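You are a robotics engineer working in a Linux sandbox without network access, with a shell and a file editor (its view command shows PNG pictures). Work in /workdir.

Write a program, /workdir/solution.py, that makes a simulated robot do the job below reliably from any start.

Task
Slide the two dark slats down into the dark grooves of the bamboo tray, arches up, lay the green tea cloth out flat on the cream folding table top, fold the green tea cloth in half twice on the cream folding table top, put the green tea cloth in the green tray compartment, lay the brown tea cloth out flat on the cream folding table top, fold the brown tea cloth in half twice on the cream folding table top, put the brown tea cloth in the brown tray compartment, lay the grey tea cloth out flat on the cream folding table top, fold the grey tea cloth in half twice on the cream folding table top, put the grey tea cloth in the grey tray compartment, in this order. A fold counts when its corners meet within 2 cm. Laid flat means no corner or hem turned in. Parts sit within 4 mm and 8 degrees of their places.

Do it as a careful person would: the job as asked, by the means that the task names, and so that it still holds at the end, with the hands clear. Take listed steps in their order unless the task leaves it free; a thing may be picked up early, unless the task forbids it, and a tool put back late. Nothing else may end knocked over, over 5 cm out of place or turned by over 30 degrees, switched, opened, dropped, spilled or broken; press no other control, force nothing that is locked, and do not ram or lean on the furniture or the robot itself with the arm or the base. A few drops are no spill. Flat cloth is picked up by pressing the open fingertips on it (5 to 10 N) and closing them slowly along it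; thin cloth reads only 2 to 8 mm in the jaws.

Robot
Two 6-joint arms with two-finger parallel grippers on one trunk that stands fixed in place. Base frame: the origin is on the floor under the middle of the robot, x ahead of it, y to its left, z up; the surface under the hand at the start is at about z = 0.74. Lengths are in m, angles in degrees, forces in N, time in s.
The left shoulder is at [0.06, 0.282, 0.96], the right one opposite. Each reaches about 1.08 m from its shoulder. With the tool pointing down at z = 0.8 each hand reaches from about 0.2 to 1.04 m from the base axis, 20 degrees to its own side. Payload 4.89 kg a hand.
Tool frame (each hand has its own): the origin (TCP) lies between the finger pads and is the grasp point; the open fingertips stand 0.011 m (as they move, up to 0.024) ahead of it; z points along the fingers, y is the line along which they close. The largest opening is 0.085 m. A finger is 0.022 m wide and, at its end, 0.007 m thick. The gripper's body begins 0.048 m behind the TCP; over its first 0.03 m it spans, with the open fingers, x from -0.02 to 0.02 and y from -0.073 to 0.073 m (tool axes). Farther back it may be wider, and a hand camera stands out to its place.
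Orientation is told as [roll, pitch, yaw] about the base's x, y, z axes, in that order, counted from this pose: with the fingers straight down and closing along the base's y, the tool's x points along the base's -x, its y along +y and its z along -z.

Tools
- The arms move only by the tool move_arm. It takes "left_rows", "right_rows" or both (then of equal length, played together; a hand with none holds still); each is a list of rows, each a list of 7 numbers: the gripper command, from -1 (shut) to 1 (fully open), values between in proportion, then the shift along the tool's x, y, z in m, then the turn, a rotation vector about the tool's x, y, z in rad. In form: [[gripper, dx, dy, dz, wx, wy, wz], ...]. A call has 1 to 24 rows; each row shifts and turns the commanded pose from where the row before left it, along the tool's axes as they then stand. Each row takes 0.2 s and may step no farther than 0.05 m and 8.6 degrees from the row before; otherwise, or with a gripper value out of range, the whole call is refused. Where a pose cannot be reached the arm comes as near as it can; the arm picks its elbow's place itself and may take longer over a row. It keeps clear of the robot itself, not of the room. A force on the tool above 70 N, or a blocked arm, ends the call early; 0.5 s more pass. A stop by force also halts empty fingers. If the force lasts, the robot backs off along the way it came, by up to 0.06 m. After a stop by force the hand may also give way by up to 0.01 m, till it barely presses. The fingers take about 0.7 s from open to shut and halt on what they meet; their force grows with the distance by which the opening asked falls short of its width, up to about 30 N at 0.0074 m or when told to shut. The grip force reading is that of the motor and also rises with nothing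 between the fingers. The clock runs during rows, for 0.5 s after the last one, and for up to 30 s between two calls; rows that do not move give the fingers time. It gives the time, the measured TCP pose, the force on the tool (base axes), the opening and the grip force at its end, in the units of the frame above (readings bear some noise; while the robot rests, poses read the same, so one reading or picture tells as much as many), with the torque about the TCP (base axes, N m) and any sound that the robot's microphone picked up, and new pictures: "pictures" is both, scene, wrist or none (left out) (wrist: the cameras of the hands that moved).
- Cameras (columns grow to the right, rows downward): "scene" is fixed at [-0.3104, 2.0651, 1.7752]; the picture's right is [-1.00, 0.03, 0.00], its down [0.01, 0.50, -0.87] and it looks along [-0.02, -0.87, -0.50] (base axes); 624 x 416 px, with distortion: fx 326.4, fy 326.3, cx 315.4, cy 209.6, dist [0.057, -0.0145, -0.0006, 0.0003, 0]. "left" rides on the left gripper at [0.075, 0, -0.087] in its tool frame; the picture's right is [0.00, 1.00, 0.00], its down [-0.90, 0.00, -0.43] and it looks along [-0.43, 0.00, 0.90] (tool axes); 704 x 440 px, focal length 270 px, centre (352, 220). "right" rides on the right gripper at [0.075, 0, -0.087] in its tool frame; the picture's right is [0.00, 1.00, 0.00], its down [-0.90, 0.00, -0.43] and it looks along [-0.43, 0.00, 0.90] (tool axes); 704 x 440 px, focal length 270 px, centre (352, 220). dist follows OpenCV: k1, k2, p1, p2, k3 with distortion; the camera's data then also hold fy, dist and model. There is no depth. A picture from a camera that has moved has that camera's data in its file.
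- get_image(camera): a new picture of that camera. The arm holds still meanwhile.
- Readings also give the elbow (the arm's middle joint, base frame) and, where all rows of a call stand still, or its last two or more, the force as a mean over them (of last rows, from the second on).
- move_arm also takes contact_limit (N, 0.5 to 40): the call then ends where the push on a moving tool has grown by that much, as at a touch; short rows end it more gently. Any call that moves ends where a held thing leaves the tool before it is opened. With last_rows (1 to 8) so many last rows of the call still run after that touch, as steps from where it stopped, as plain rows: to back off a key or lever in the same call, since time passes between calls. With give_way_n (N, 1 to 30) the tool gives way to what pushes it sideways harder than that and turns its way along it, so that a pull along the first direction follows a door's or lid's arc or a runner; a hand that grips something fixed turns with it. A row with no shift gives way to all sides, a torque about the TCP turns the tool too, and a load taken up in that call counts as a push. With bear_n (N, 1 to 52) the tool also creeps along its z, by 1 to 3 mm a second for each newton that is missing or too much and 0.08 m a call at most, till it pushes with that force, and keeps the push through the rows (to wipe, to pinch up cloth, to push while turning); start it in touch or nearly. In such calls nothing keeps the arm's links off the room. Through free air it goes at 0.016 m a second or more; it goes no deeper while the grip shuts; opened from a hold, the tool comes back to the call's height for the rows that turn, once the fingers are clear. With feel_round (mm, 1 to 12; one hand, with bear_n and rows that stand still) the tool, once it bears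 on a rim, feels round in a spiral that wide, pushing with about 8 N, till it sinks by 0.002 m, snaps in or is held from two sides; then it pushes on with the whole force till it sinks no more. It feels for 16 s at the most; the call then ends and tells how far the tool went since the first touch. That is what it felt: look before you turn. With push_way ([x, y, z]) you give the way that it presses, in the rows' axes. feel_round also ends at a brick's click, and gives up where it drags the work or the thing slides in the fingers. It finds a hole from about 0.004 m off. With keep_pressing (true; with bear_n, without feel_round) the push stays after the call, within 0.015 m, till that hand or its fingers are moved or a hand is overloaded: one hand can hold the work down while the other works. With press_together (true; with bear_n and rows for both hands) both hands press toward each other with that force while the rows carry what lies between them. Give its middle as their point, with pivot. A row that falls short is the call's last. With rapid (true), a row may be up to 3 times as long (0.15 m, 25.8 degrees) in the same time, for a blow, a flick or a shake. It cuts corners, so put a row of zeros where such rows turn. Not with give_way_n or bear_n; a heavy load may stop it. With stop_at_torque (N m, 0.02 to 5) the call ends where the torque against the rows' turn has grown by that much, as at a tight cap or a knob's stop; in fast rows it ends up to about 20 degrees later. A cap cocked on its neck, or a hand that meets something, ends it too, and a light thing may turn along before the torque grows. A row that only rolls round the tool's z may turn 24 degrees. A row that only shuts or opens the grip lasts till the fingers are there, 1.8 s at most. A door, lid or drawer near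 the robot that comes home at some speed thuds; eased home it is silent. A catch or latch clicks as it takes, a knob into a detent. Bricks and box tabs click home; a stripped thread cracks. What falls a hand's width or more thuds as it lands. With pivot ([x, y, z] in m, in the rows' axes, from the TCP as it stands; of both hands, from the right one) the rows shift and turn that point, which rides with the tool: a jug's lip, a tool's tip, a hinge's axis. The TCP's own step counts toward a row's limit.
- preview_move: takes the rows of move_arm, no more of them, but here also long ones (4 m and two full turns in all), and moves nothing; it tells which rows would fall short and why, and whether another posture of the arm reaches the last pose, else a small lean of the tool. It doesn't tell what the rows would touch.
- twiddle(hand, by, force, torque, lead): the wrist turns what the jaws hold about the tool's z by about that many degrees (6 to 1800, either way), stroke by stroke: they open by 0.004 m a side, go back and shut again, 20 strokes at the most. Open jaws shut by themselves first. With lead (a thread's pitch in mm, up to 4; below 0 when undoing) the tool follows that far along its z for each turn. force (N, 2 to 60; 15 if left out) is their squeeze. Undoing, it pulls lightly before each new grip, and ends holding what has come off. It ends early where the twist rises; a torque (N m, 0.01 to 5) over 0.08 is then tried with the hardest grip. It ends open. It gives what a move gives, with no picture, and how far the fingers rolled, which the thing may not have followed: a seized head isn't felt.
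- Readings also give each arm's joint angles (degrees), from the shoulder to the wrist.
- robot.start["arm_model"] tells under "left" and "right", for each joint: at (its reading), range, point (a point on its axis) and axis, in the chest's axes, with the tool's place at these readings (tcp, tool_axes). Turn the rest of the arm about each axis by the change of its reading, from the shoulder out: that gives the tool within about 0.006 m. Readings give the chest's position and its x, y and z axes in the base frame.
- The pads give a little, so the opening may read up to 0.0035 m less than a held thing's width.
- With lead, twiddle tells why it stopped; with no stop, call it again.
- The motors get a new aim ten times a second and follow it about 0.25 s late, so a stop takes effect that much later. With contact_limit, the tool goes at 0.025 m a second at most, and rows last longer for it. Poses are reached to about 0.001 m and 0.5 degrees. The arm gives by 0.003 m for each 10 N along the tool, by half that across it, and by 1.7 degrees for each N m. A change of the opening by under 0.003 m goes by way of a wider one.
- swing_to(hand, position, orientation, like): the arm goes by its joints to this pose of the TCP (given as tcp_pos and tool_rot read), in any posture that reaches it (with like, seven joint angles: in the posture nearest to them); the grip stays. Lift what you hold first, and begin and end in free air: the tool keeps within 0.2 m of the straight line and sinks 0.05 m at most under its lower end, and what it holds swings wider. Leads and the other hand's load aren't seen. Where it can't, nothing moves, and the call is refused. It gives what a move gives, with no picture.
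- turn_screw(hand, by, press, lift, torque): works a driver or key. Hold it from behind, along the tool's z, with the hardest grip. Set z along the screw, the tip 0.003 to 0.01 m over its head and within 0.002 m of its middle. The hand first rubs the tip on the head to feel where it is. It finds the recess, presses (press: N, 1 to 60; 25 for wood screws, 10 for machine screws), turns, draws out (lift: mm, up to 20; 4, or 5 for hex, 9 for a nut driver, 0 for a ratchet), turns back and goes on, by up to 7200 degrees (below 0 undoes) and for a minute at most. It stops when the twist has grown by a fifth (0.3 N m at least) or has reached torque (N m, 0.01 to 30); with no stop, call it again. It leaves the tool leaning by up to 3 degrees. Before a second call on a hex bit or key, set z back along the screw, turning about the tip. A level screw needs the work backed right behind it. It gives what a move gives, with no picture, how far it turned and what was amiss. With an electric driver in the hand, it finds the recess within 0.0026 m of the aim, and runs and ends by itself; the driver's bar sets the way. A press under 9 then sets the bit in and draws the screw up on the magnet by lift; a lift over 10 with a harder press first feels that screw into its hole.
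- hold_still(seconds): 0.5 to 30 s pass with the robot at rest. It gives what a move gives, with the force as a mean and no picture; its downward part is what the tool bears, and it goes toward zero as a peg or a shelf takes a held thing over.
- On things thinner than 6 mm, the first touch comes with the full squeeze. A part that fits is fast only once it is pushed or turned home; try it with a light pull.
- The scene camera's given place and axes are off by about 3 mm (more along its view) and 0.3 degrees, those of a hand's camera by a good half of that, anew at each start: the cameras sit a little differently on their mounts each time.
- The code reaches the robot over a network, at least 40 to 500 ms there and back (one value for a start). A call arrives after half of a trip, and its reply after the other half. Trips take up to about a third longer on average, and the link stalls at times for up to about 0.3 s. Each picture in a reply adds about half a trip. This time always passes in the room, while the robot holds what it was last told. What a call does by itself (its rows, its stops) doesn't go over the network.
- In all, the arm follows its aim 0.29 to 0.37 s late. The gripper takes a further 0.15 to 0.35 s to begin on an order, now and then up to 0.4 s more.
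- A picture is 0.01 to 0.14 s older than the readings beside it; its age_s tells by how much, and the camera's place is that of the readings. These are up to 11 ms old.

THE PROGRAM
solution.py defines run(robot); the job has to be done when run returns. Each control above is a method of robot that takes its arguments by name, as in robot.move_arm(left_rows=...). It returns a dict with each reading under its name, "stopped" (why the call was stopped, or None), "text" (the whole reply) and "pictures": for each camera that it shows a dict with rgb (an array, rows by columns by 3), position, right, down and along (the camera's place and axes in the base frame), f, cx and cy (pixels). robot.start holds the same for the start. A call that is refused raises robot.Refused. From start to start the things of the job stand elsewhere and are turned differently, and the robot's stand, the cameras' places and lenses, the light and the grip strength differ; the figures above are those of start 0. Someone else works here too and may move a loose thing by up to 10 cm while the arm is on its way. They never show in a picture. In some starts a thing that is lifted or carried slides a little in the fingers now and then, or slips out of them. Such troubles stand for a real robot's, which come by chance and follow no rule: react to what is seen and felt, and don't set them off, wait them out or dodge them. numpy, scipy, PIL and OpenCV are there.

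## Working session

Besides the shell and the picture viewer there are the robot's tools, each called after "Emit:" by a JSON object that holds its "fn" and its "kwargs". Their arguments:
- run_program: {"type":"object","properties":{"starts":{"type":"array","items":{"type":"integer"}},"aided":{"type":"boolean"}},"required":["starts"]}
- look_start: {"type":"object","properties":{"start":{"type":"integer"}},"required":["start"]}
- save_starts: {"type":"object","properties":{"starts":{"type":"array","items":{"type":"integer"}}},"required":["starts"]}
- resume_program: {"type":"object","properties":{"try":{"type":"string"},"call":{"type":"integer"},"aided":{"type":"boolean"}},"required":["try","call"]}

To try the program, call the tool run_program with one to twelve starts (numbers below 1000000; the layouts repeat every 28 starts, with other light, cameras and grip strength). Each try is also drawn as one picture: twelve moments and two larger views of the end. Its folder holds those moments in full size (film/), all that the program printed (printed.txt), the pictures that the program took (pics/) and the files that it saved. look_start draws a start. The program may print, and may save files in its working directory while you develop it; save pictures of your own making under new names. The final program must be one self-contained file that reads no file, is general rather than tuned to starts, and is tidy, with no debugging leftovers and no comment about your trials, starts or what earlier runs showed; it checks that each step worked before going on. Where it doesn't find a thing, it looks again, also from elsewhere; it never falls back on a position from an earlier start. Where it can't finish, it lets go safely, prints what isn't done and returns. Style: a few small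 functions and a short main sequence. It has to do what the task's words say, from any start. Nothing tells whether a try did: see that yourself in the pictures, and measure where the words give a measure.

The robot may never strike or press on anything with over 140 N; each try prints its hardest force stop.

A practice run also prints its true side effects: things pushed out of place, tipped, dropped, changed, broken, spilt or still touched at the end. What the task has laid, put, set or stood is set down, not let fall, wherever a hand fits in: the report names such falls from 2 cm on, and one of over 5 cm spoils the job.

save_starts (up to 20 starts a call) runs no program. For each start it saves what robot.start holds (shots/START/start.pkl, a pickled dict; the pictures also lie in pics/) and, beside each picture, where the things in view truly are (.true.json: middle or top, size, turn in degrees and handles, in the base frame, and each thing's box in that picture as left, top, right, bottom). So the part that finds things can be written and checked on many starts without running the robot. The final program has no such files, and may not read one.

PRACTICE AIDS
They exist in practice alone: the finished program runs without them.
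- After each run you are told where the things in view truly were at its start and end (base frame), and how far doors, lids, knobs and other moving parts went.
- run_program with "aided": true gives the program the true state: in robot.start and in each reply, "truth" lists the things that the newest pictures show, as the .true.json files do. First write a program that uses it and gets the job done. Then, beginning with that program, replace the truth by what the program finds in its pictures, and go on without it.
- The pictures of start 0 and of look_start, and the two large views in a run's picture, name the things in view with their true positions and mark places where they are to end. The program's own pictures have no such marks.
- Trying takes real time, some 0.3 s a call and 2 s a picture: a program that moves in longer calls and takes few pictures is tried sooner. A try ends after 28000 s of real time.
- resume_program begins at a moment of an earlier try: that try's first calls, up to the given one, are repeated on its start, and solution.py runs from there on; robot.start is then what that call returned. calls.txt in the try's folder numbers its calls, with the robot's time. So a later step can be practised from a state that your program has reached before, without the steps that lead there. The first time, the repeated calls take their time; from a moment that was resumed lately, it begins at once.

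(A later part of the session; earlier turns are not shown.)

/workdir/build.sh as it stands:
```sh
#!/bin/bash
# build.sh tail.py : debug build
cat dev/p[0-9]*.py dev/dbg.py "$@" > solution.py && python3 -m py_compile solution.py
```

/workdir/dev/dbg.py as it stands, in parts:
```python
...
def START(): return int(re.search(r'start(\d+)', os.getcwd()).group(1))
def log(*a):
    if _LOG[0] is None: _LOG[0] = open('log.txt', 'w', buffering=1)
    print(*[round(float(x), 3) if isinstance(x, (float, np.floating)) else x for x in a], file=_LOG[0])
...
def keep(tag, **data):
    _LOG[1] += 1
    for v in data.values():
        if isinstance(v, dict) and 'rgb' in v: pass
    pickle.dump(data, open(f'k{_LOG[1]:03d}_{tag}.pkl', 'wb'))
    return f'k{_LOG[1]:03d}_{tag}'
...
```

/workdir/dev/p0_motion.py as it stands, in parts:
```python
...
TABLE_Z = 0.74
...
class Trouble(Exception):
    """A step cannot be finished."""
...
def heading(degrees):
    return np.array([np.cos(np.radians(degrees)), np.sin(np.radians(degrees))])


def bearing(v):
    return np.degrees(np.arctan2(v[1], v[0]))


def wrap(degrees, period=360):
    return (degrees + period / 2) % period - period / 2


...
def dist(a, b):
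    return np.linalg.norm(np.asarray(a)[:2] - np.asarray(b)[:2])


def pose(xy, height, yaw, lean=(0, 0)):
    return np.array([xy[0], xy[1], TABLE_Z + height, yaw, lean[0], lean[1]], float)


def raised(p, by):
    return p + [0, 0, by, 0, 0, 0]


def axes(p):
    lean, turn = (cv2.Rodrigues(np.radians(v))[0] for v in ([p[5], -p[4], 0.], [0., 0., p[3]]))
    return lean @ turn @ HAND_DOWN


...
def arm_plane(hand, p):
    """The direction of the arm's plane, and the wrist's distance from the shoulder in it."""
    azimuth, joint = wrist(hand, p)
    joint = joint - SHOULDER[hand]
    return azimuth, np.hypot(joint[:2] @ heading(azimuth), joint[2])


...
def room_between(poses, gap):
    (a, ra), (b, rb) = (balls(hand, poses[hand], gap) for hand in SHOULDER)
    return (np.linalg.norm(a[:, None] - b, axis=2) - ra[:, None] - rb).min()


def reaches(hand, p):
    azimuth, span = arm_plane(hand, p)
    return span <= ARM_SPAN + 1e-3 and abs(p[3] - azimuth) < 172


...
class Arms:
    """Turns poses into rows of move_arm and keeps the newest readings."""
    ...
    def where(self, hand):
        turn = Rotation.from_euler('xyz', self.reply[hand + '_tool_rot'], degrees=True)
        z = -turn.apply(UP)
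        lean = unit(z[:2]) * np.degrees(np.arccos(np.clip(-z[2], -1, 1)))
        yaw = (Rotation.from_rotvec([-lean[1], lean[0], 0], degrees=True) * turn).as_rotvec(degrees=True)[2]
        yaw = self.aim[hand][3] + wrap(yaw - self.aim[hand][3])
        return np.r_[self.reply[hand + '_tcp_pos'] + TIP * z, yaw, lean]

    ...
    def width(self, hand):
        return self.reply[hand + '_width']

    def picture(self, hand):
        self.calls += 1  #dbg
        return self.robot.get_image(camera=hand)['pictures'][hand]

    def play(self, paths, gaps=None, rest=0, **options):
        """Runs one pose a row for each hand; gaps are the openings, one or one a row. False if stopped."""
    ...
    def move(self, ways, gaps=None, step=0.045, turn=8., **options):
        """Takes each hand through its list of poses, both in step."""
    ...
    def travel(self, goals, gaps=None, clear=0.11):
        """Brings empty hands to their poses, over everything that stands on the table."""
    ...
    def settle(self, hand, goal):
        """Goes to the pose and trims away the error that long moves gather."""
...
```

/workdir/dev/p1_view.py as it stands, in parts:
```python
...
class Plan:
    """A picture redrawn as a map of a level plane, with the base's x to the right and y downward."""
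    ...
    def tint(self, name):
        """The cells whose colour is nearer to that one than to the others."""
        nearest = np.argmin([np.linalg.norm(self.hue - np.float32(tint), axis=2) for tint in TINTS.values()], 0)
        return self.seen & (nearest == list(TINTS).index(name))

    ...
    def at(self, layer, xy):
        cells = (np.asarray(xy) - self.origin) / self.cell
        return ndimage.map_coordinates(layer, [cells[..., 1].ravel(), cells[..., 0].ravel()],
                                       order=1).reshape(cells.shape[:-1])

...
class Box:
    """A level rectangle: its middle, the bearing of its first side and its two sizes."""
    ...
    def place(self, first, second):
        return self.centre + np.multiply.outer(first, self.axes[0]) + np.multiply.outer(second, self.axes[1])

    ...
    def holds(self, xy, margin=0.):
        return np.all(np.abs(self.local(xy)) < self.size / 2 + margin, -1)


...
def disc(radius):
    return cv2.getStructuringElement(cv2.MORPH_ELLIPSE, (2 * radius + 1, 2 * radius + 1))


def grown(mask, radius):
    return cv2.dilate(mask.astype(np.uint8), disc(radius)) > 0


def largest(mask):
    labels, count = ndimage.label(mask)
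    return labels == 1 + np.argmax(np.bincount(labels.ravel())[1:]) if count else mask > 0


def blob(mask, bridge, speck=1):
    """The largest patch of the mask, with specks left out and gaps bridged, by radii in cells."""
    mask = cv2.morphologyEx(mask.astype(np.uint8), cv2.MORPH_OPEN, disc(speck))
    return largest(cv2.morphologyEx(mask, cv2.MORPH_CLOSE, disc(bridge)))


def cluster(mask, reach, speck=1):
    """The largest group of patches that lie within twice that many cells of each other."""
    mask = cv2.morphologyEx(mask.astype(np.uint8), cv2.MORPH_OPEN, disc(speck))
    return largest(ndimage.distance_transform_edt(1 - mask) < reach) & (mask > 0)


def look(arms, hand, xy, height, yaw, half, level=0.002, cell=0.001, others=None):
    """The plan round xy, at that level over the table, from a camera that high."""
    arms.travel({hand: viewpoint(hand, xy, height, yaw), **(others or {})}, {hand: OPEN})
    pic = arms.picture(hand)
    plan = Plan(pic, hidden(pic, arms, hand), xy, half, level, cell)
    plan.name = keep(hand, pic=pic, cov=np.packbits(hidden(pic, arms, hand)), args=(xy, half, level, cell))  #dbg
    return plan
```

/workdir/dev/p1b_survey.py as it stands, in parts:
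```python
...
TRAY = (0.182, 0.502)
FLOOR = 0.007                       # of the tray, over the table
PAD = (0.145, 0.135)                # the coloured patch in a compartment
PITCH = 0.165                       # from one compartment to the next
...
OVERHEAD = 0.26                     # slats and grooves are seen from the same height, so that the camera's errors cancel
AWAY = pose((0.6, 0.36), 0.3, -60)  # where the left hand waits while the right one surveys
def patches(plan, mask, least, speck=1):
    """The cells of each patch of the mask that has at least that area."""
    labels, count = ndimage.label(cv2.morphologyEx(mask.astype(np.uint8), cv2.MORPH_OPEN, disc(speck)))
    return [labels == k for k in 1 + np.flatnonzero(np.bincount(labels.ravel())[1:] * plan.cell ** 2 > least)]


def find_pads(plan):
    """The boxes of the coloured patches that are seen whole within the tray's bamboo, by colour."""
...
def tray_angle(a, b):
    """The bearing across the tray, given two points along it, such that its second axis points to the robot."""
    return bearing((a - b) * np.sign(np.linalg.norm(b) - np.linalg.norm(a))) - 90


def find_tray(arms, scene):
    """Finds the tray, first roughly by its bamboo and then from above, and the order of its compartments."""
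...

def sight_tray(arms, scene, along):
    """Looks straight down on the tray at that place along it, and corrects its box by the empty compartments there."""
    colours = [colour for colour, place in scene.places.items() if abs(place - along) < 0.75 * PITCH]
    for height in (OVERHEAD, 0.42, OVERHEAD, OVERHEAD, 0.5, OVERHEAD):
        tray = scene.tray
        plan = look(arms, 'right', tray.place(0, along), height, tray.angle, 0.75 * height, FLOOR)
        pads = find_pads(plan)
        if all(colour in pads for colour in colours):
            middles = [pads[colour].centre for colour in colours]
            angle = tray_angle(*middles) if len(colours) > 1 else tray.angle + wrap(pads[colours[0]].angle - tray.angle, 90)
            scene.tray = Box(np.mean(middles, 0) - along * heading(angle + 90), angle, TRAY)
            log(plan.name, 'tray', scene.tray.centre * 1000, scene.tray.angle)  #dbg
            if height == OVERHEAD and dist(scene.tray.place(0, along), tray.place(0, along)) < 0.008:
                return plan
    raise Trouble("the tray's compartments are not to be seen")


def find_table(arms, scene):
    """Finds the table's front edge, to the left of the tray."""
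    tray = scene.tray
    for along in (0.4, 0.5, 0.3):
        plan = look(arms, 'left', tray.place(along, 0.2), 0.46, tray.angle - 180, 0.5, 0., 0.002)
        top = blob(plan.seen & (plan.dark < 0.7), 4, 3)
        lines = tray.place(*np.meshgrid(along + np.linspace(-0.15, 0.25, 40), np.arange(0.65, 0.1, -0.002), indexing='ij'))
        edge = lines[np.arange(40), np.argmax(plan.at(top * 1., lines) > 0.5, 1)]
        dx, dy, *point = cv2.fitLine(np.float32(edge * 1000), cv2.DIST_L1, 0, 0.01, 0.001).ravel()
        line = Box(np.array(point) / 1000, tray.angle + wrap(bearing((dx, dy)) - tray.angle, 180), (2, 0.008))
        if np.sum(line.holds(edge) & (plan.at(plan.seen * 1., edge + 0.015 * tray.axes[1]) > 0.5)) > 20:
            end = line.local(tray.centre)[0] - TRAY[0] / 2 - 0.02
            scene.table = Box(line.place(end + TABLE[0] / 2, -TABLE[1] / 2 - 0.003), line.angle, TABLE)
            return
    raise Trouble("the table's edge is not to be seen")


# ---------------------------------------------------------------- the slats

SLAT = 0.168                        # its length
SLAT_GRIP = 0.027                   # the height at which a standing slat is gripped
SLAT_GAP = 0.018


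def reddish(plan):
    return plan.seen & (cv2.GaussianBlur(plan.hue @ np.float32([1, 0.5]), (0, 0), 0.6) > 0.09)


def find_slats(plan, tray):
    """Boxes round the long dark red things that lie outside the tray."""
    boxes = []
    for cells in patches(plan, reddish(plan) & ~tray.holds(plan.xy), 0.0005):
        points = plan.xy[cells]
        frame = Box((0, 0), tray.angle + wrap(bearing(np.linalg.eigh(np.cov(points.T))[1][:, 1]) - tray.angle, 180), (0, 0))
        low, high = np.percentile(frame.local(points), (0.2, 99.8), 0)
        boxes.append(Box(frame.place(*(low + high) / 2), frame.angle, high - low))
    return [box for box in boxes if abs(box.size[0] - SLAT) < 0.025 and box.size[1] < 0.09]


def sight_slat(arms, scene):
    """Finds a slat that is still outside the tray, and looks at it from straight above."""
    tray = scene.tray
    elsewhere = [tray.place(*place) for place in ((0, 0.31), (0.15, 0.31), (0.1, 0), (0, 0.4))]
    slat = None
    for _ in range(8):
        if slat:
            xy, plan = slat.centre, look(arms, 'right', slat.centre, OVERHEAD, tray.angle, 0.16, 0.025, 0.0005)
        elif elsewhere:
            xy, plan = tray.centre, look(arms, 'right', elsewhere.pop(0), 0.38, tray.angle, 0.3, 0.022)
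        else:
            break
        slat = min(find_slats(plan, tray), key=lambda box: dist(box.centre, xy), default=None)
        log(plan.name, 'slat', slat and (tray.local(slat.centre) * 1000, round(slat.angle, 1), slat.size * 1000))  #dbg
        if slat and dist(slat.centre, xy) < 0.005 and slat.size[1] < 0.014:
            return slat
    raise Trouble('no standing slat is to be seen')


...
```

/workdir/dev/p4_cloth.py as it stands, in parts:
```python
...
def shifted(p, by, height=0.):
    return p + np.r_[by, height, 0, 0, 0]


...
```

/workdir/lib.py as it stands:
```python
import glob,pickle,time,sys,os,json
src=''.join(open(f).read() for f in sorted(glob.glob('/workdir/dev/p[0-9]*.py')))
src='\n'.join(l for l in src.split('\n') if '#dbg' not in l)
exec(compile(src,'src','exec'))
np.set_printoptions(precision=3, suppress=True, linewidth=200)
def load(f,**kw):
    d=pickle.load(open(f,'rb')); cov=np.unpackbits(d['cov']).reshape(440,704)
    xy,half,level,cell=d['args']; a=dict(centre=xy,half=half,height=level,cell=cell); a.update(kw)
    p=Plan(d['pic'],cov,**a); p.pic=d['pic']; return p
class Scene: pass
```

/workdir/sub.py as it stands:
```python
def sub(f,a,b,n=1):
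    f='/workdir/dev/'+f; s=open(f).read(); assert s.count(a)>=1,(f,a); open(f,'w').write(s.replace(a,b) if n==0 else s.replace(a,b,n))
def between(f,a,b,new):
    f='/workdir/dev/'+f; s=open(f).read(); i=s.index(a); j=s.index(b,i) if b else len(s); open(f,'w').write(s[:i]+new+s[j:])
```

```bash
cd /workdir; cat sub.py; python3 - <<'E'
from sub import *
f='dev/p1b_survey.py'
between(f,'def sight_tray(','def find_table(','''def sight_tray(arms, scene, along):
    """Looks straight down on the tray at that place along it, and corrects its box by the nearest empty compartments."""
    found = None
    for height in (OVERHEAD, 0.42, OVERHEAD, 0.5, OVERHEAD):
        tray = scene.tray
        if found and height > OVERHEAD:
            continue
        plan = look(arms, 'right', tray.place(0, along), height, tray.angle, 0.75 * height, FLOOR)
        pads = sorted(((scene.places[colour], pad) for colour, pad in find_pads(plan).items()),
                      key=lambda pair: abs(pair[0] - along))[:2]
        if pads:
            middles = [pad.centre for _, pad in pads]
            angle = tray_angle(*middles) if len(pads) > 1 else tray.angle + wrap(pads[0][1].angle - tray.angle, 90)
            found = scene.tray = Box(np.mean([pad.centre - place * heading(angle + 90) for place, pad in pads], 0), angle, TRAY)
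            log(plan.name, 'tray', len(pads), scene.tray.centre * 1000, scene.tray.angle)  #dbg
        if found and height == OVERHEAD and dist(scene.tray.place(0, along), tray.place(0, along)) < 0.008:
            return plan
    raise Trouble("the tray's compartments are not to be seen")


''')
s=open(f).read()
s=s[:s.index('# ---------------------------------------------------------------- the slats')]
open(f,'w').write(s.rstrip()+'\n')
open('dev/p1c_slats.py','w').write('''

# ---------------------------------------------------------------- the slats

SLAT = (0.168, 0.042)               # its length and its height
SLAT_GRIP = 0.027                   # the height at which a standing slat is gripped
SLAT_GAP = 0.018
SEATED = 0.0365                     # the hand is lower than this once the slat in it is down in its grooves


def reddish(plan):
    return plan.seen & (cv2.GaussianBlur(plan.hue @ np.float32([1, 0.5]), (0, 0), 0.6) > 0.09)


def slat_cells(plan, tray):
    """The cells that show the slats' wood, which is a little darker and yellower than the tray's brown patch."""
    near = reddish(plan) & Box(tray.centre, tray.angle, PAD).holds(plan.xy, 0.014)
    shade = cv2.GaussianBlur(0.25 * plan.dark - plan.hue.sum(2), (0, 0), 0.0012 / plan.cell)
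    wood = shade > np.percentile(shade[near], 35) + 0.085 if near.any() else near
    return reddish(plan) & (~near | wood & (plan.dark > np.percentile(plan.dark[near] if near.any() else 0, 35)))


def find_slats(plan, tray, beyond):
    """Boxes round the slats that are this far along the tray or more; a lying one's second axis points to its arch."""
    boxes = []
    for cells in patches(plan, slat_cells(plan, tray) & (tray.local(plan.xy)[..., 1] > beyond), 0.0005, round(0.001 / plan.cell)):
        points = plan.xy[cells]
        frame = Box((0, 0), tray.angle + wrap(bearing(np.linalg.eigh(np.cov(points.T))[1][:, 1]) - tray.angle, 180), (0, 0))
        low, high = np.percentile(frame.local(points), (0.2, 99.8), 0)
        box = Box(frame.place(*(low + high) / 2), frame.angle, high - low)
        if abs(box.size[0] - SLAT[0]) < 0.025 and box.size[1] < 0.09:
            foot = box.local(points[np.abs(box.local(points)[:, 0]) > 0.06])[:, 1].mean()
            boxes.append(Box(box.centre, wrap(box.angle + 180), box.size) if box.size[1] > 0.025 and foot > 0 else box)
    return boxes


def sight_slat(arms, scene, beyond):
    """Finds the loose slat that is nearest to the tray's middle, and looks at it from straight above."""
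    tray = scene.tray
    elsewhere = [tray.place(*place) for place in ((0, 0.25), (0.15, 0.31), (0, 0), (0.2, 0), (0, 0.4))]
    slat = None
    for _ in range(9):
        if slat:
            yaw = tray.angle + wrap(slat.angle - tray.angle, 180)
            xy, plan = slat.centre, look(arms, 'right', slat.centre, OVERHEAD, yaw, 0.16, 0.025, 0.0005)
        elif elsewhere:
            xy, plan = tray.centre, look(arms, 'right', elsewhere.pop(0), 0.38, tray.angle, 0.42, 0.022)
        else:
            break
        slat = min(find_slats(plan, tray, beyond), key=lambda box: dist(box.centre, xy), default=None)
        log(plan.name, 'slat', slat and (tray.local(slat.centre) * 1000, round(slat.angle, 1), slat.size * 1000))  #dbg
        if slat and xy is not tray.centre and dist(slat.centre, xy) < 0.005:
            return slat
    raise Trouble('no slat is to be seen')


def has_slat(arms):
    return 0.003 < arms.width('right') < 0.008


def take_slat(arms, slat):
    """Grips the standing slat by its arch and draws it up; False if it isn't there any more."""
    grip = pose(slat.centre, SLAT_GRIP, slat.angle)
    arms.travel({'right': grip}, {'right': SLAT_GAP})
    arms.settle('right', raised(grip, 0.036))
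    if arms.move({'right': [grip]}, step=0.005, contact_limit=5):
        arms.grip(['right'], 0)
        if has_slat(arms):
            arms.move({'right': [raised(grip, 0.02)]}, step=0.01)
            arms.move({'right': [raised(grip, 0.055)]}, step=0.025)
    return has_slat(arms)


def camera_skew(arms):
    """How far to the side of the fingers the camera shows the slat that they hold."""
    here = arms.where('right')
    hand = Box(here, here[3], (0, 0))
    pic = arms.picture('right')
    keep('held', pic=pic)  #dbg
    covered = np.zeros(pic['rgb'].shape[:2], np.uint8)
    covered[235:] = 1
    plan = Plan(pic, covered, hand.place(-0.065, 0), 0.05, here[2] - TABLE_Z + 0.008, 0.0002)
    local = hand.local(plan.xy)
    points = local[blob(reddish(plan) & (np.abs(local[..., 1]) < 0.009) & (local[..., 0] < -0.04), 3, 3)]
    log('skew', len(points), points[:, 1].mean() * 1000 if len(points) else None)  #dbg
    return points[:, 1].mean() if len(points) > 1000 else 0.


def set_slat(arms, tray, along):
    """Feels the held slat into its grooves, giving way at the end that catches, and pushes it home; True once it is."""
    height = lambda: arms.where('right')[2] - TABLE_Z
    arms.move({'right': [pose(tray.place(0, along), height(), tray.angle)]}, step=0.035)
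    shift = 0.
    for _ in range(5):
        above = pose(tray.place(shift, along), 0.065, tray.angle)
        arms.settle('right', above)
        if not has_slat(arms):
            break
        if not arms.move({'right': [raised(above, -0.021)]}, step=0.002, contact_limit=3):
            log('touch', height(), arms.force('right'), tray.axes @ arms.reply['right_ft_torque'][:2])  #dbg
            spiral = [0.002 * np.sin(np.pi * k / 16) * heading(55 * k) for k in range(1, 17)]
            arms.play({'right': [shifted(arms.aim['right'], step) for step in spiral]}, bear_n=3.5)
            log('wiggled', height(), arms.force('right'), tray.axes @ arms.reply['right_ft_torque'][:2])  #dbg
        if height() < 0.046:
            arms.play({'right': [arms.aim['right']] * 10}, bear_n=7)
            log('pushed', height(), arms.force('right'), tray.axes @ arms.reply['right_ft_torque'][:2])  #dbg
        if height() < SEATED:
            return has_slat(arms)
        shift += 0.002 * np.sign(tray.axes[1] @ arms.reply['right_ft_torque'][:2])
    return False


def stand_slat(arms, tray, hand, aside=0.):
    """Stands the held slat level on the tray's floor, slantwise in the nearest compartment, for a new grip."""
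    above = pose(tray.place(0, PITCH) - aside * heading(tray.angle - 45), 0.085, tray.angle - 45)
    arms.move({hand: [raised(arms.aim[hand], max(0, above[2] - arms.aim[hand][2])), above]}, step=0.03)
    arms.move({hand: [raised(above, -0.075)]}, step=0.004, contact_limit=3)
    for force in (12, 1):
        arms.play({hand: [arms.aim[hand]] * 8}, bear_n=force)
    arms.grip([hand], SLAT_GAP)
    arms.move({hand: [raised(arms.aim[hand], 0.05)]}, step=0.02)


def raise_slat(arms, tray, slat):
    """Picks a lying slat up by its edges, turns its arch up and hands it to the left hand, which stands it up."""
    above = pose(slat.centre, 0.045, slat.angle)
    arms.travel({'right': above}, {'right': SLAT[1] + 0.014})
    arms.move({'right': [above]})
    arms.move({'right': [raised(above, -0.055)]}, step=0.004, contact_limit=3)
    arms.move({'right': [raised(arms.aim['right'], 0.002)]})
    arms.grip(['right'], 0)
    if abs(arms.width('right') - SLAT[1]) < 0.006:
        offered = pose(tray.place(0, PITCH), 0.26, tray.angle - 90, 90 * tray.axes[0])
        taken = pose(tray.place(-0.004, PITCH + 0.05), 0.257, tray.angle - 90)
        if arms.move({'right': [raised(above, 0.03), pose(offered, 0.26, offered[3]), offered]}) and arms.settle('right', offered):
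            arms.travel({'left': raised(taken, 0.06)}, {'left': 0.025})
            arms.settle('left', taken)
            arms.grip(['left'], 0)
            arms.grip(['right'], SLAT[1] + 0.014)
            arms.move({'right': [shifted(offered, -0.05 * tray.axes[0]), pose(tray.place(-0.2, 0), 0.26, offered[3])]})
            stand_slat(arms, tray, 'left', 0.05)
            arms.travel({'left': AWAY})


def seat_slats(arms, scene):
    """Slides a slat down into each pair of grooves, the farther one first."""
    skew = None
    for along, beyond in ((-PITCH / 2, -1), (PITCH / 2, -0.04)):
        is_down = False
        for _ in range(7):
            plan = sight_tray(arms, scene, along)
            if is_down and plan.at(reddish(plan) * 1., scene.tray.place(np.linspace(-0.07, 0.07, 20), along)).mean() > 0.8:
                log('SEATED', arms.reply['time_s'])  #dbg
                break
            slat, is_down = sight_slat(arms, scene, beyond), False
            if slat.size[1] > 0.025:
                raise_slat(arms, scene.tray, slat)
            elif take_slat(arms, slat):
                skew = camera_skew(arms) if skew is None else skew
                is_down = set_slat(arms, scene.tray, along - skew)
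                if has_slat(arms) and not is_down:
                    stand_slat(arms, scene.tray, 'right')
            arms.grip(['right'], max(SLAT_GAP, arms.width('right') + 0.01))
        else:
            raise Trouble('a slat does not go into its grooves')
''')
E
python3 - <<'E'
exec(open('/workdir/lib.py').read())
ims=[]
for f in ['016_start119/k009','016_start119/k010','016_start119/k005','016_start120/k006','016_start114/k006','016_start127/k005']:
    p=load(glob.glob(f'runs/{f}*')[0],height=0.022,half=0.25,cell=0.001)
    pads=find_pads(load(glob.glob(f'runs/{f[:-4]}k001*')[0])); ends=max(combinations([b.centre for b in pads.values()],2),key=lambda q:dist(*q))
    t=Box(np.mean(ends,0),tray_angle(*ends),TRAY)
    m=slat_cells(p,t); im=p.rgb.copy(); m2=cv2.morphologyEx(m.astype(np.uint8),cv2.MORPH_OPEN,disc(1))>0; im[m]=(255,255,0); im[m2]=(255,0,255); ims.append(im)
    print(f,[(t.local(b.centre),round(b.angle),b.size) for b in find_slats(p,t,-1)])
cv2.imwrite('v/a.jpg',np.vstack([np.hstack(ims[:3]),np.hstack(ims[3:])])[...,::-1])
E
```

```text
def sub(f,a,b,n=1):
    f='/workdir/dev/'+f; s=open(f).read(); assert s.count(a)>=1,(f,a); open(f,'w').write(s.replace(a,b) if n==0 else s.replace(a,b,n))
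def between(f,a,b,new):
    f='/workdir/dev/'+f; s=open(f).read(); i=s.index(a); j=s.index(b,i) if b else len(s); open(f,'w').write(s[:i]+new+s[j:])Traceback (most recent call last):
  File "<stdin>", line 3, in <module>
  File "/workdir/sub.py", line 4, in between
    f='/workdir/dev/'+f; s=open(f).read(); i=s.index(a); j=s.index(b,i) if b else len(s); open(f,'w').write(s[:i]+new+s[j:])
                           ~~~~^^^
FileNotFoundError: [Errno 2] No such file or directory: '/workdir/dev/dev/p1b_survey.py'
Traceback (most recent call last):
  File "<stdin>", line 7, in <module>
NameError: name 'slat_cells' is not defined
```

View /workdir/v/a.jpg

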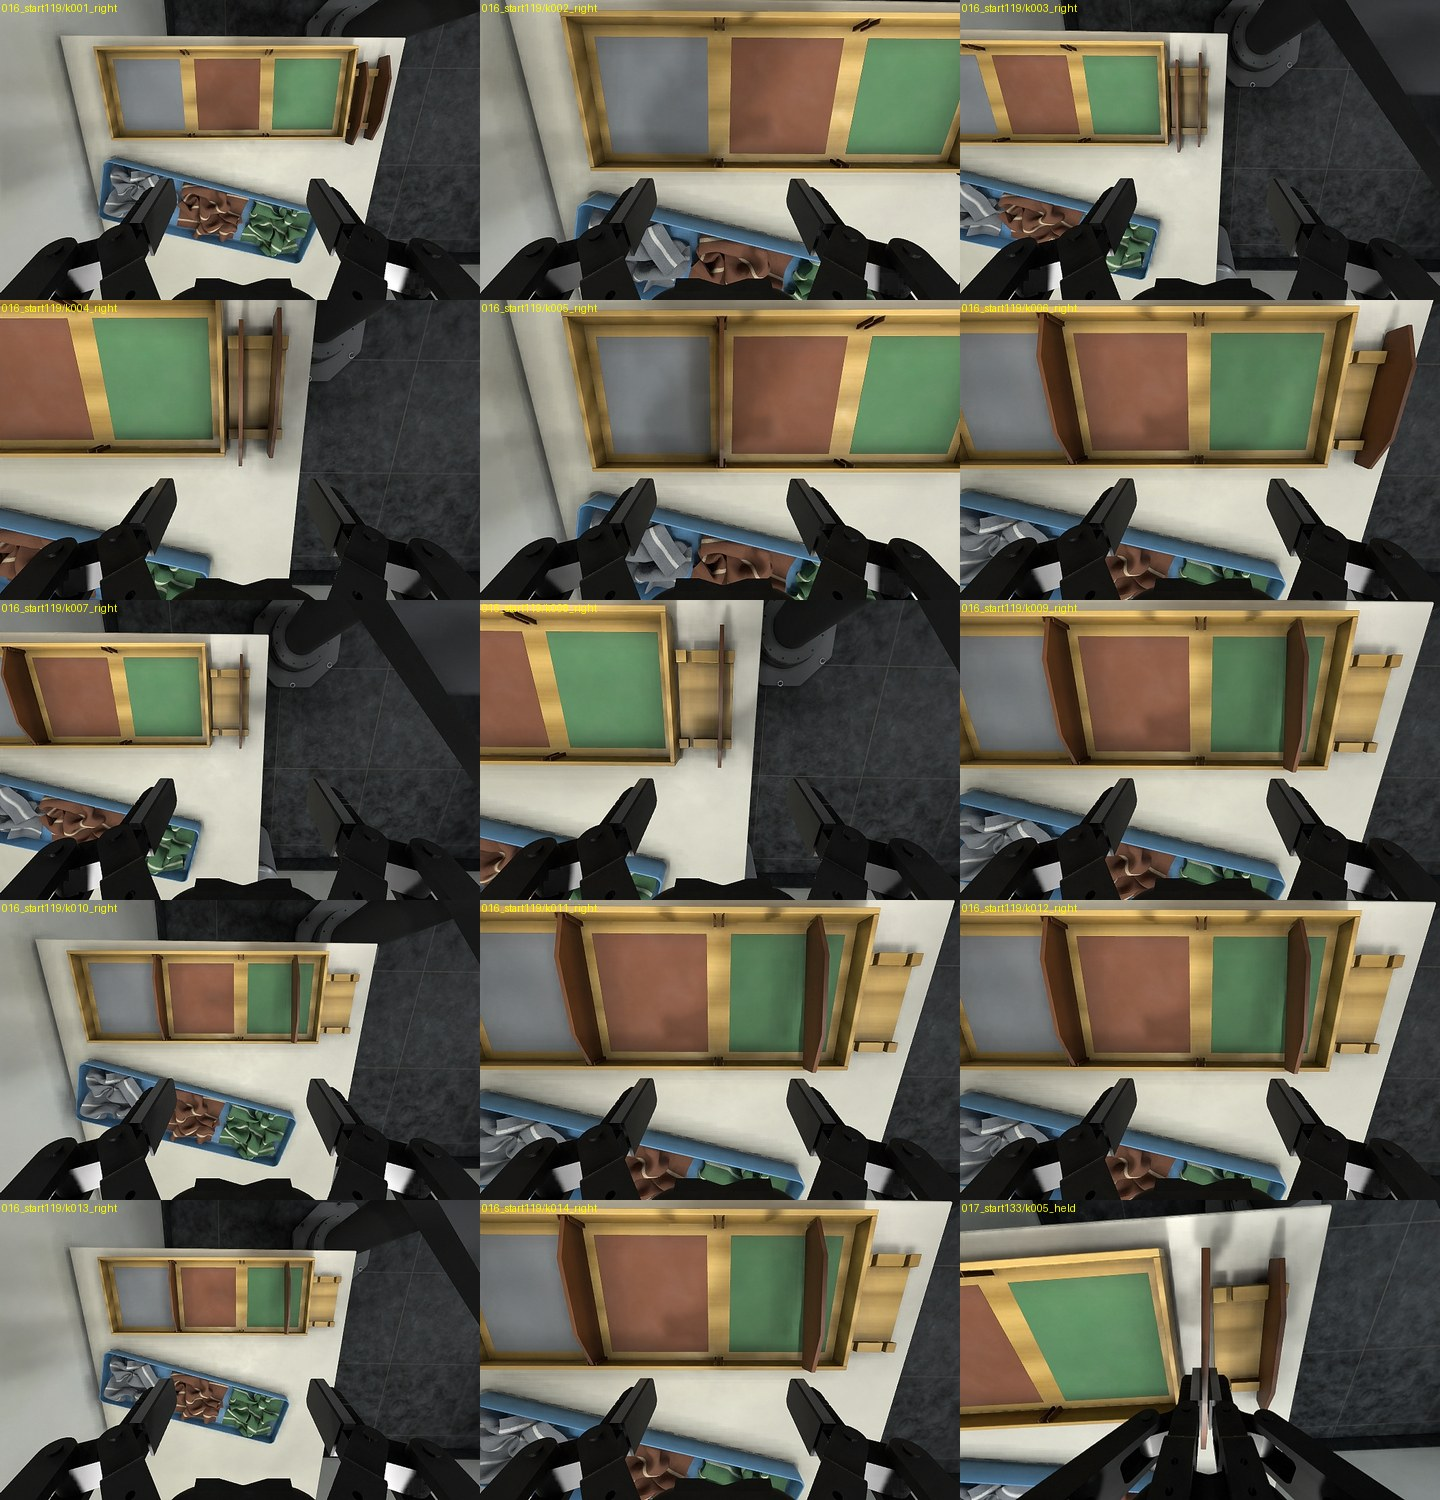

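```bash
cd /workdir; ls -t /tmp/bash_jobs.$UID | head -3; ls /tmp/bash_jobs.$UID/$(ls -t /tmp/bash_jobs.$UID | sed -n 2p); sed -i "s#f='/workdir/dev/'+f;#f='/workdir/dev/'+f.split('/')[-1];#" sub.py
```

```text
dcaab01bc9ec
2b274f70de03
pid
rc
stderr
stdout
waiter
```

```bash
cd /workdir; python3 - <<'E'
from sub import *
f='dev/p1b_survey.py'
between(f,'def sight_tray(','def find_table(','''def sight_tray(arms, scene, along):
    """Looks straight down on the tray at that place along it, and corrects its box by the nearest empty compartments."""
    is_found = False
    for height in (OVERHEAD, 0.42, OVERHEAD, 0.5, OVERHEAD):
        tray = scene.tray
        if is_found and height > OVERHEAD:
            continue
        plan = look(arms, 'right', tray.place(0, along), height, tray.angle, 0.75 * height, FLOOR)
        pads = sorted(((scene.places[colour], pad) for colour, pad in find_pads(plan).items()),
                      key=lambda pair: abs(pair[0] - along))[:2]
        if pads:
            middles = [pad.centre for _, pad in pads]
            angle = tray_angle(*middles) if len(pads) > 1 else tray.angle + wrap(pads[0][1].angle - tray.angle, 90)
            scene.tray = Box(np.mean([pad.centre - place * heading(angle + 90) for place, pad in pads], 0), angle, TRAY)
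            is_found = True
            log(plan.name, 'tray', len(pads), scene.tray.centre * 1000, scene.tray.angle)  #dbg
        if is_found and height == OVERHEAD and dist(scene.tray.place(0, along), tray.place(0, along)) < 0.008:
            return plan
    raise Trouble("the tray's compartments are not to be seen")


''')
s=open(f).read()
s=s[:s.index('# ---------------------------------------------------------------- the slats')]
open(f,'w').write(s.rstrip()+'\n')
open('dev/p1c_slats.py','w').write('''

# ---------------------------------------------------------------- the slats

SLAT = (0.168, 0.042)               # its length and its height
SLAT_GRIP = 0.027                   # the height at which a standing slat is gripped
SLAT_GAP = 0.018
SEATED = 0.0365                     # the hand is lower than this once the slat in it is down in its grooves


def reddish(plan):
    return plan.seen & (cv2.GaussianBlur(plan.hue @ np.float32([1, 0.5]), (0, 0), 0.6) > 0.09)


def slat_cells(plan, tray):
    """The cells that show the slats' wood, which is a little darker and yellower than the tray's brown patch."""
    cells = reddish(plan)
    patch = cells & Box(tray.centre, tray.angle, PAD).holds(plan.xy, 0.014)
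    if patch.any():
        for layer, more in ((plan.dark, 0.13), (-plan.hue.sum(2), 0.045)):
            layer = cv2.GaussianBlur(layer, (0, 0), 0.0008 / plan.cell)
            cells &= ~patch | (layer > np.percentile(layer[patch], 35) + more)
    return cells


def find_slats(plan, tray, beyond):
    """Boxes round the slats that are this far along the tray or more; a lying one's second axis points to its arch."""
    boxes = []
    for cells in patches(plan, slat_cells(plan, tray) & (tray.local(plan.xy)[..., 1] > beyond), 0.0005, round(0.001 / plan.cell)):
        points = plan.xy[cells]
        frame = Box((0, 0), tray.angle + wrap(bearing(np.linalg.eigh(np.cov(points.T))[1][:, 1]) - tray.angle, 180), (0, 0))
        low, high = np.percentile(frame.local(points), (0.2, 99.8), 0)
        box = Box(frame.place(*(low + high) / 2), frame.angle, high - low)
        if abs(box.size[0] - SLAT[0]) < 0.025 and box.size[1] < 0.09:
            foot = box.local(points[np.abs(box.local(points)[:, 0]) > 0.06])[:, 1].mean()
            boxes.append(Box(box.centre, wrap(box.angle + 180), box.size) if box.size[1] > 0.025 and foot > 0 else box)
    return boxes


def sight_slat(arms, scene, beyond):
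    """Finds the loose slat that is nearest to the tray's middle, and looks at it from straight above."""
    tray = scene.tray
    elsewhere = [tray.place(*place) for place in ((0, 0.25), (0.15, 0.31), (0, 0), (0.2, 0), (0, 0.4))]
    slat = None
    for _ in range(9):
        if slat:
            yaw = tray.angle + wrap(slat.angle - tray.angle, 180)
            xy, plan = slat.centre, look(arms, 'right', slat.centre, OVERHEAD, yaw, 0.16, 0.025, 0.0005)
        elif elsewhere:
            xy, plan = tray.centre, look(arms, 'right', elsewhere.pop(0), 0.38, tray.angle, 0.42, 0.022)
        else:
            break
        slat = min(find_slats(plan, tray, beyond), key=lambda box: dist(box.centre, xy), default=None)
        log(plan.name, 'slat', slat and (tray.local(slat.centre) * 1000, round(slat.angle, 1), slat.size * 1000))  #dbg
        if slat and xy is not tray.centre and dist(slat.centre, xy) < 0.005:
            return slat
    raise Trouble('no slat is to be seen')


def has_slat(arms):
    return 0.003 < arms.width('right') < 0.008


def take_slat(arms, slat):
    """Grips the standing slat by its arch and draws it up; False if it isn't there any more."""
    grip = pose(slat.centre, SLAT_GRIP, slat.angle)
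    arms.travel({'right': grip}, {'right': SLAT_GAP})
    arms.settle('right', raised(grip, 0.036))
    if arms.move({'right': [grip]}, step=0.005, contact_limit=5):
        arms.grip(['right'], 0)
        if has_slat(arms):
            arms.move({'right': [raised(grip, 0.02)]}, step=0.01)
            arms.move({'right': [raised(grip, 0.055)]}, step=0.025)
    return has_slat(arms)


def camera_skew(arms):
    """How far to the side of the fingers the camera shows the slat that they hold."""
    here, pic = arms.where('right'), arms.picture('right')
    keep('held', pic=pic)  #dbg
    hand = Box(here, here[3], (0, 0))
    covered = np.zeros(pic['rgb'].shape[:2], np.uint8)
    covered[235:] = 1
    plan = Plan(pic, covered, hand.place(-0.065, 0), 0.05, here[2] - TABLE_Z + 0.008, 0.0002)
    local = hand.local(plan.xy)
    points = local[blob(reddish(plan) & (np.abs(local[..., 1]) < 0.009) & (local[..., 0] < -0.04), 3, 3)]
    log('skew', len(points), points[:, 1].mean() * 1000 if len(points) else None)  #dbg
    return points[:, 1].mean() if len(points) > 1000 else 0.


def set_slat(arms, tray, along):
    """Feels the held slat into its grooves, giving way at the end that catches, and pushes it home; True once it is."""
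    height = lambda: arms.where('right')[2] - TABLE_Z
    arms.move({'right': [pose(tray.place(0, along), height(), tray.angle)]}, step=0.035)
    shift = 0.
    for _ in range(5):
        above = pose(tray.place(shift, along), 0.065, tray.angle)
        arms.settle('right', above)
        if not has_slat(arms):
            break
        if not arms.move({'right': [raised(above, -0.021)]}, step=0.002, contact_limit=3):
            log('touch', height(), arms.force('right'), tray.axes @ arms.reply['right_ft_torque'][:2])  #dbg
            spiral = [0.002 * np.sin(np.pi * k / 16) * heading(55 * k) for k in range(1, 17)]
            arms.play({'right': [shifted(arms.aim['right'], step) for step in spiral]}, bear_n=3.5)
            log('wiggled', height(), arms.force('right'), tray.axes @ arms.reply['right_ft_torque'][:2])  #dbg
        if height() < 0.046:
            arms.play({'right': [arms.aim['right']] * 10}, bear_n=7)
            log('pushed', height(), arms.force('right'), tray.axes @ arms.reply['right_ft_torque'][:2])  #dbg
        if height() < SEATED:
            return has_slat(arms)
        shift += 0.002 * np.sign(tray.axes[1] @ arms.reply['right_ft_torque'][:2])
    return False


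def stand_slat(arms, tray, hand, aside=0.):
    """Stands the held slat level on the tray's floor, slantwise in the nearest compartment, for a new grip."""
    above = pose(tray.place(0, PITCH) - aside * heading(tray.angle - 45), 0.085, tray.angle - 45)
    arms.move({hand: [raised(arms.aim[hand], max(0, above[2] - arms.aim[hand][2])), above]}, step=0.03)
    arms.move({hand: [raised(above, -0.075)]}, step=0.004, contact_limit=3)
    for force in (12, 1):
        arms.play({hand: [arms.aim[hand]] * 8}, bear_n=force)
    arms.grip([hand], SLAT_GAP)
    arms.move({hand: [raised(arms.aim[hand], 0.05)]}, step=0.02)


def raise_slat(arms, tray, slat):
    """Picks a lying slat up by its edges, turns its arch up and hands it to the left hand, which stands it up."""
    above = pose(slat.centre, 0.045, slat.angle)
    arms.travel({'right': above}, {'right': SLAT[1] + 0.014})
    arms.move({'right': [above]})
    arms.move({'right': [raised(above, -0.055)]}, step=0.004, contact_limit=3)
    arms.move({'right': [raised(arms.aim['right'], 0.002)]})
    arms.grip(['right'], 0)
    if abs(arms.width('right') - SLAT[1]) < 0.006:
        offered = pose(tray.place(0, PITCH), 0.26, tray.angle - 90, 90 * tray.axes[0])
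        taken = pose(tray.place(-0.004, PITCH + 0.05), 0.257, tray.angle - 90)
        if arms.move({'right': [raised(above, 0.03), pose(offered, 0.26, offered[3]), offered]}) and arms.settle('right', offered):
            arms.travel({'left': raised(taken, 0.06)}, {'left': 0.025})
            arms.settle('left', taken)
            arms.grip(['left'], 0)
            arms.grip(['right'], SLAT[1] + 0.014)
            arms.move({'right': [shifted(offered, -0.05 * tray.axes[0]), pose(tray.place(-0.2, 0), 0.26, offered[3])]})
            stand_slat(arms, tray, 'left', 0.05)
            arms.travel({'left': AWAY})


def seat_slats(arms, scene):
    """Slides a slat down into each pair of grooves, the farther one first."""
    skew = None
    for along, beyond in ((-PITCH / 2, -1), (PITCH / 2, -0.04)):
        is_down = False
        for _ in range(7):
            plan = sight_tray(arms, scene, along)
            if is_down and plan.at(reddish(plan) * 1., scene.tray.place(np.linspace(-0.07, 0.07, 20), along)).mean() > 0.8:
                log('SEATED', arms.reply['time_s'])  #dbg
                break
            slat, is_down = sight_slat(arms, scene, beyond), False
            if slat.size[1] > 0.025:
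                raise_slat(arms, scene.tray, slat)
            elif take_slat(arms, slat):
                skew = camera_skew(arms) if skew is None else skew
                is_down = set_slat(arms, scene.tray, along - skew)
                if has_slat(arms) and not is_down:
                    stand_slat(arms, scene.tray, 'right')
            arms.grip(['right'], max(SLAT_GAP, arms.width('right') + 0.01))
        else:
            raise Trouble('a slat does not go into its grooves')
''')
E
cat > t1.py <<'E'
exec(open('/workdir/lib.py').read())
ims=[]
for f in sys.argv[1:]:
    p=load(glob.glob(f'runs/{f}*pkl')[0],height=0.022,half=0.25,cell=0.001)
    pads=find_pads(load(glob.glob(f'runs/{f[:-4]}k001*')[0])); ends=max(combinations([b.centre for b in pads.values()],2),key=lambda q:dist(*q))
    t=Box(np.mean(ends,0),tray_angle(*ends),TRAY)
    m=slat_cells(p,t); im=p.rgb.copy(); m2=cv2.morphologyEx(m.astype(np.uint8),cv2.MORPH_OPEN,disc(1))>0; im[m]=(255,255,0); im[m2]=(255,0,255); ims.append(im)
    print(f,[(t.local(b.centre),round(b.angle),b.size) for b in find_slats(p,t,-1)])
cv2.imwrite('v/a.jpg',np.vstack([np.hstack(ims[:3]),np.hstack(ims[3:])])[...,::-1])
E
python3 t1.py 016_start119/k009 016_start119/k010 016_start119/k005 016_start120/k006 016_start114/k006 016_start127/k005
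```

```text
016_start119/k009 [(array([ 0.001, -0.089]), -134, array([0.175, 0.037])), (array([0.007, 0.206]), 49, array([0.183, 0.025]))]
016_start119/k010 [(array([ 0.001, -0.087]), 46, array([0.172, 0.022])), (array([0.005, 0.2  ]), 49, array([0.175, 0.013]))]
016_start119/k005 [(array([ 0.001, -0.082]), 45, array([0.177, 0.013])), (array([ 0.229, -0.044]), 127, array([0.146, 0.03 ]))]
016_start120/k006 [(array([-0.001, -0.087]), -135, array([0.173, 0.036])), (array([0.232, 0.063]), -47, array([0.155, 0.051])), (array([0.005, 0.334]), 45, array([0.166, 0.05 ]))]
016_start114/k006 [(array([-0.001, -0.088]), -135, array([0.173, 0.035])), (array([0.015, 0.339]), 45, array([0.165, 0.051]))]
016_start127/k005 [(array([-0.   , -0.081]), 45, array([0.175, 0.013]))][ WARN:0@4.274] global loadsave.cpp:1063 imwrite_ Unsupported depth image for selected encoder is fallbacked to CV_8U.
```

View /workdir/v/a.jpg

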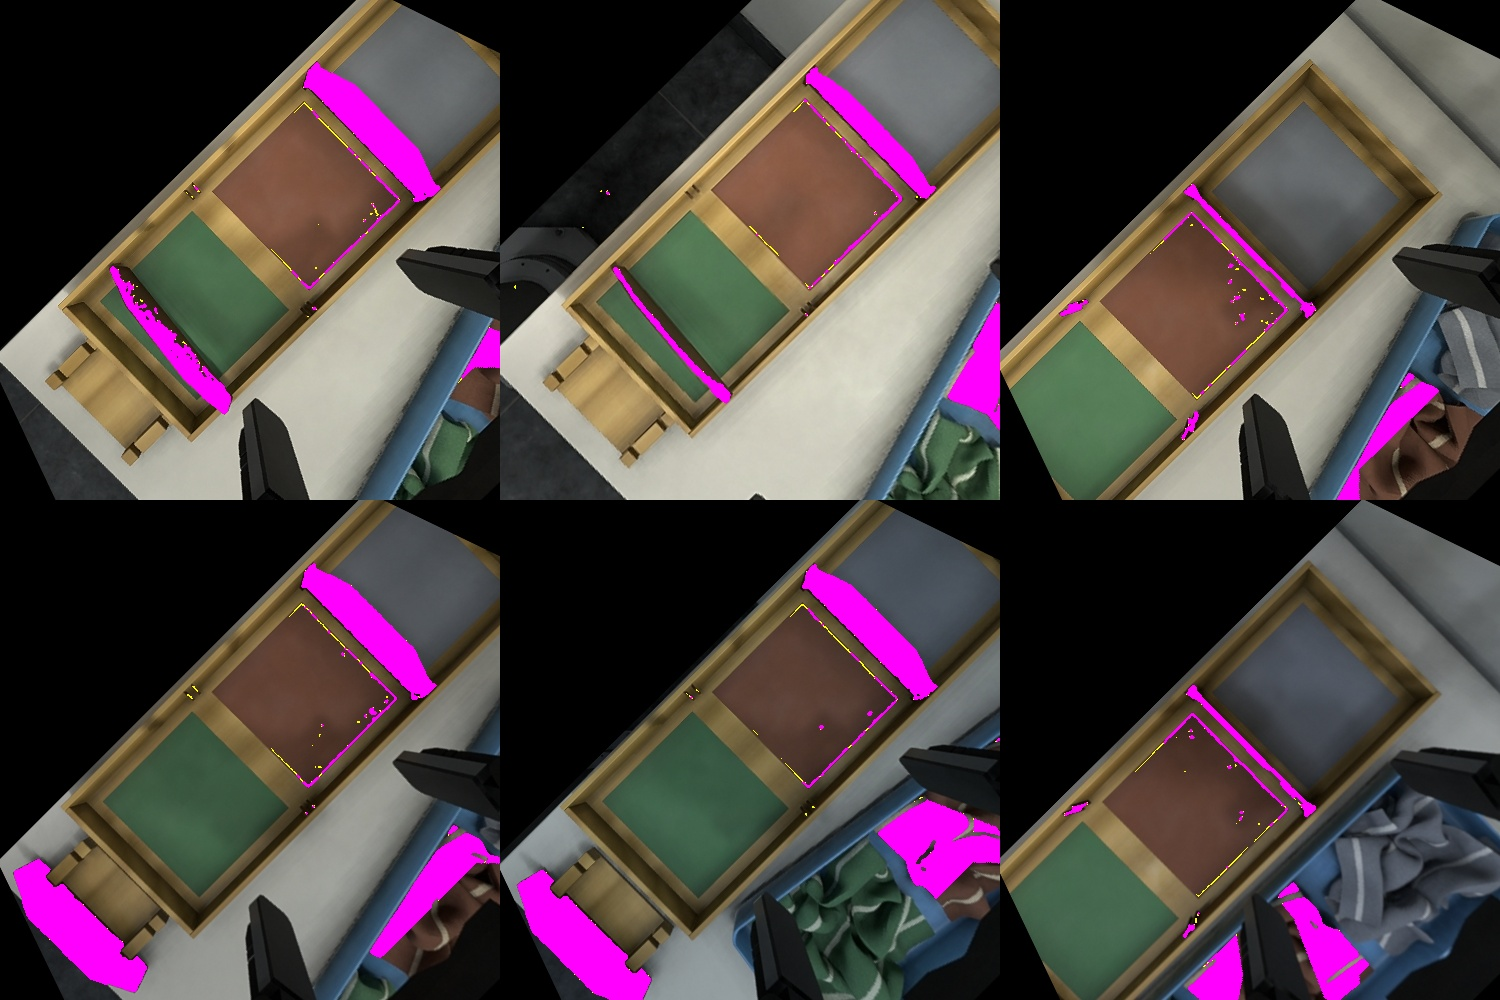

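```bash
cd /workdir; python3 - <<'E'
from sub import *
f='p1c_slats.py'
between(f,'def slat_cells(','        points = plan.xy[cells]','''def slat_cells(plan, tray):
    """The cells that show the slats' wood, which is a little darker and yellower than the tray's brown patch."""
    red, mm = reddish(plan), round(0.001 / plan.cell)
    patch = opened(red, 9 * mm) & Box(tray.centre, tray.angle, PAD).holds(plan.xy, 0.014)
    wood = ~grown(~red, 3 * mm) & patch
    for layer, more in ((plan.dark, 0.13), (-plan.hue.sum(2), 0.045)) if patch.any() else ():
        layer = cv2.GaussianBlur(layer, (0, 0), 0.8 * mm)
        wood &= layer > np.percentile(layer[patch], 35) + more
    cells = opened(wood | red & ~patch & ~hull(cluster(plan.tint('blue'), 50 * mm, 2 * mm)), mm)
    return cells | patch & ~grown(~grown(cells, 4 * mm), 3 * mm)


def find_slats(plan, tray, beyond):
    """Boxes round the slats that are this far along the tray or more; a lying one's second axis points to its arch."""
    boxes = []
    for cells in patches(plan, slat_cells(plan, tray) & (tray.local(plan.xy)[..., 1] > beyond), 0.0005):
''')
sub(f,"and box.size[1] < 0.09:","and box.size[1] < 0.09 and plan.seen[grown(cells, 3)].all():")
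f='p1_view.py'
sub(f,'def largest(','''def opened(mask, radius):
    return cv2.morphologyEx(mask.astype(np.uint8), cv2.MORPH_OPEN, disc(radius)) > 0


def hull(mask):
    filled = mask.astype(np.uint8)
    return cv2.fillConvexPoly(filled, cv2.convexHull(cv2.findNonZero(filled)), 1) > 0 if mask.any() else mask


def largest(''')
sub(f,'''    mask = cv2.morphologyEx(mask.astype(np.uint8), cv2.MORPH_OPEN, disc(speck))
    return largest(cv2.morphologyEx(mask, cv2.MORPH_CLOSE, disc(bridge)))''','''    return largest(~opened(~opened(mask, speck), bridge))''')
sub(f,'''    mask = cv2.morphologyEx(mask.astype(np.uint8), cv2.MORPH_OPEN, disc(speck))
    return largest(ndimage.distance_transform_edt(1 - mask) < reach) & (mask > 0)''','''    mask = opened(mask, speck)
    return largest(ndimage.distance_transform_edt(~mask) < reach) & mask''')
sub('p1b_survey.py','cv2.morphologyEx(mask.astype(np.uint8), cv2.MORPH_OPEN, disc(speck))','opened(mask, speck)')
E
time python3 t1.py 016_start119/k009 016_start119/k010 016_start119/k005 016_start120/k006 016_start114/k006 016_start127/k005 2>&1 | grep -v WARN
cat > dev/e14.py <<'E'

class Scene: pass
ORDER = [201, 202, 203, 204, 205, 206, 207, 208, 209, 210, 211, 212]

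def run(robot):
    global set_slat
    A = Arms(robot); sc = Scene(); n = ORDER.index(START()); real = set_slat; count = [0]
    def tampered(arms, tray, along):
        count[0] += 1; here = arms.aim['right']; h = here[2] - TABLE_Z
        def drop(u, v, yaw, lean):
            p = pose(tray.place(u, v), h, tray.angle + yaw); arms.move({'right': [p]})
            if lean: arms.move({'right': [pose(p, 0.05, p[3], lean * heading(p[3] + 90))]})
            arms.grip(['right'], 0.03); arms.move({'right': [raised(arms.aim['right'], 0.06)]}); log('DROPPED'); return False
        if count[0] == 1:
            if n == 0: return drop(0, 0.02, 0, 0)
            if n == 1: return drop(0, 0.16, 20, 45)
            if n == 2: return drop(0, 0.0, 80, -45)
            if n == 3: return drop(0.004, -0.03, 0, 0)
            if n == 4: return drop(0, 0.15, -30, -45)
            if n == 5: return False
        if count[0] <= 2 and n >= 6:
            d = [(0.002, 0), (0.003, 0.001), (0.004, 0), (0.006, 0), (0.0015, 0.003), (0.001, 0.004)][n - 6]
            return real(arms, Box(tray.place(*np.array(d) * (-1) ** count[0]), tray.angle, TRAY), along)
        return real(arms, tray, along)
    set_slat = tampered
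    try:
        find_tray(A, sc); log('TRAY', sc.tray.centre, sc.tray.angle, sc.places)
        seat_slats(A, sc)
        print('done', A.reply['time_s'])
    except Trouble as e:
        print(e)
E
./build.sh dev/e14.py; python3 - <<'E'
exec(open('/workdir/lib.py').read())
for U,V in ((0.33,-0.3),(0.5,-0.45)):
    xy=U*heading(45)+V*heading(135); o=pose(xy,0.26,-45,90*heading(45)); t=pose(xy+0.05*heading(135),0.257,-45)
    print(room_between({'right':o,'left':t},0.03),reaches('right',o),reaches('left',t),arm_plane('right',o))
E
```

```text
016_start119/k009 [(array([ 0.001, -0.089]), -134, array([0.175, 0.038]))]
016_start119/k010 [(array([ 0.001, -0.087]), 46, array([0.172, 0.022])), (array([0.005, 0.2  ]), 49, array([0.175, 0.013]))]
016_start119/k005 [(array([ 0.001, -0.082]), 45, array([0.176, 0.013]))]
016_start120/k006 [(array([-0.001, -0.087]), -135, array([0.173, 0.036]))]
016_start114/k006 [(array([-0.001, -0.088]), -135, array([0.173, 0.035]))]
016_start127/k005 [(array([-0.   , -0.082]), 45, array([0.175, 0.013]))]
0.0225219961293624 True True (np.float64(27.378182287287107), np.float64(0.2977863789620848))
0.0225219961293624 True True (np.float64(16.729549757120143), np.float64(0.48637765267508015))
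real	0m7.249s
user	0m5.815s
sys	0m1.013s
```

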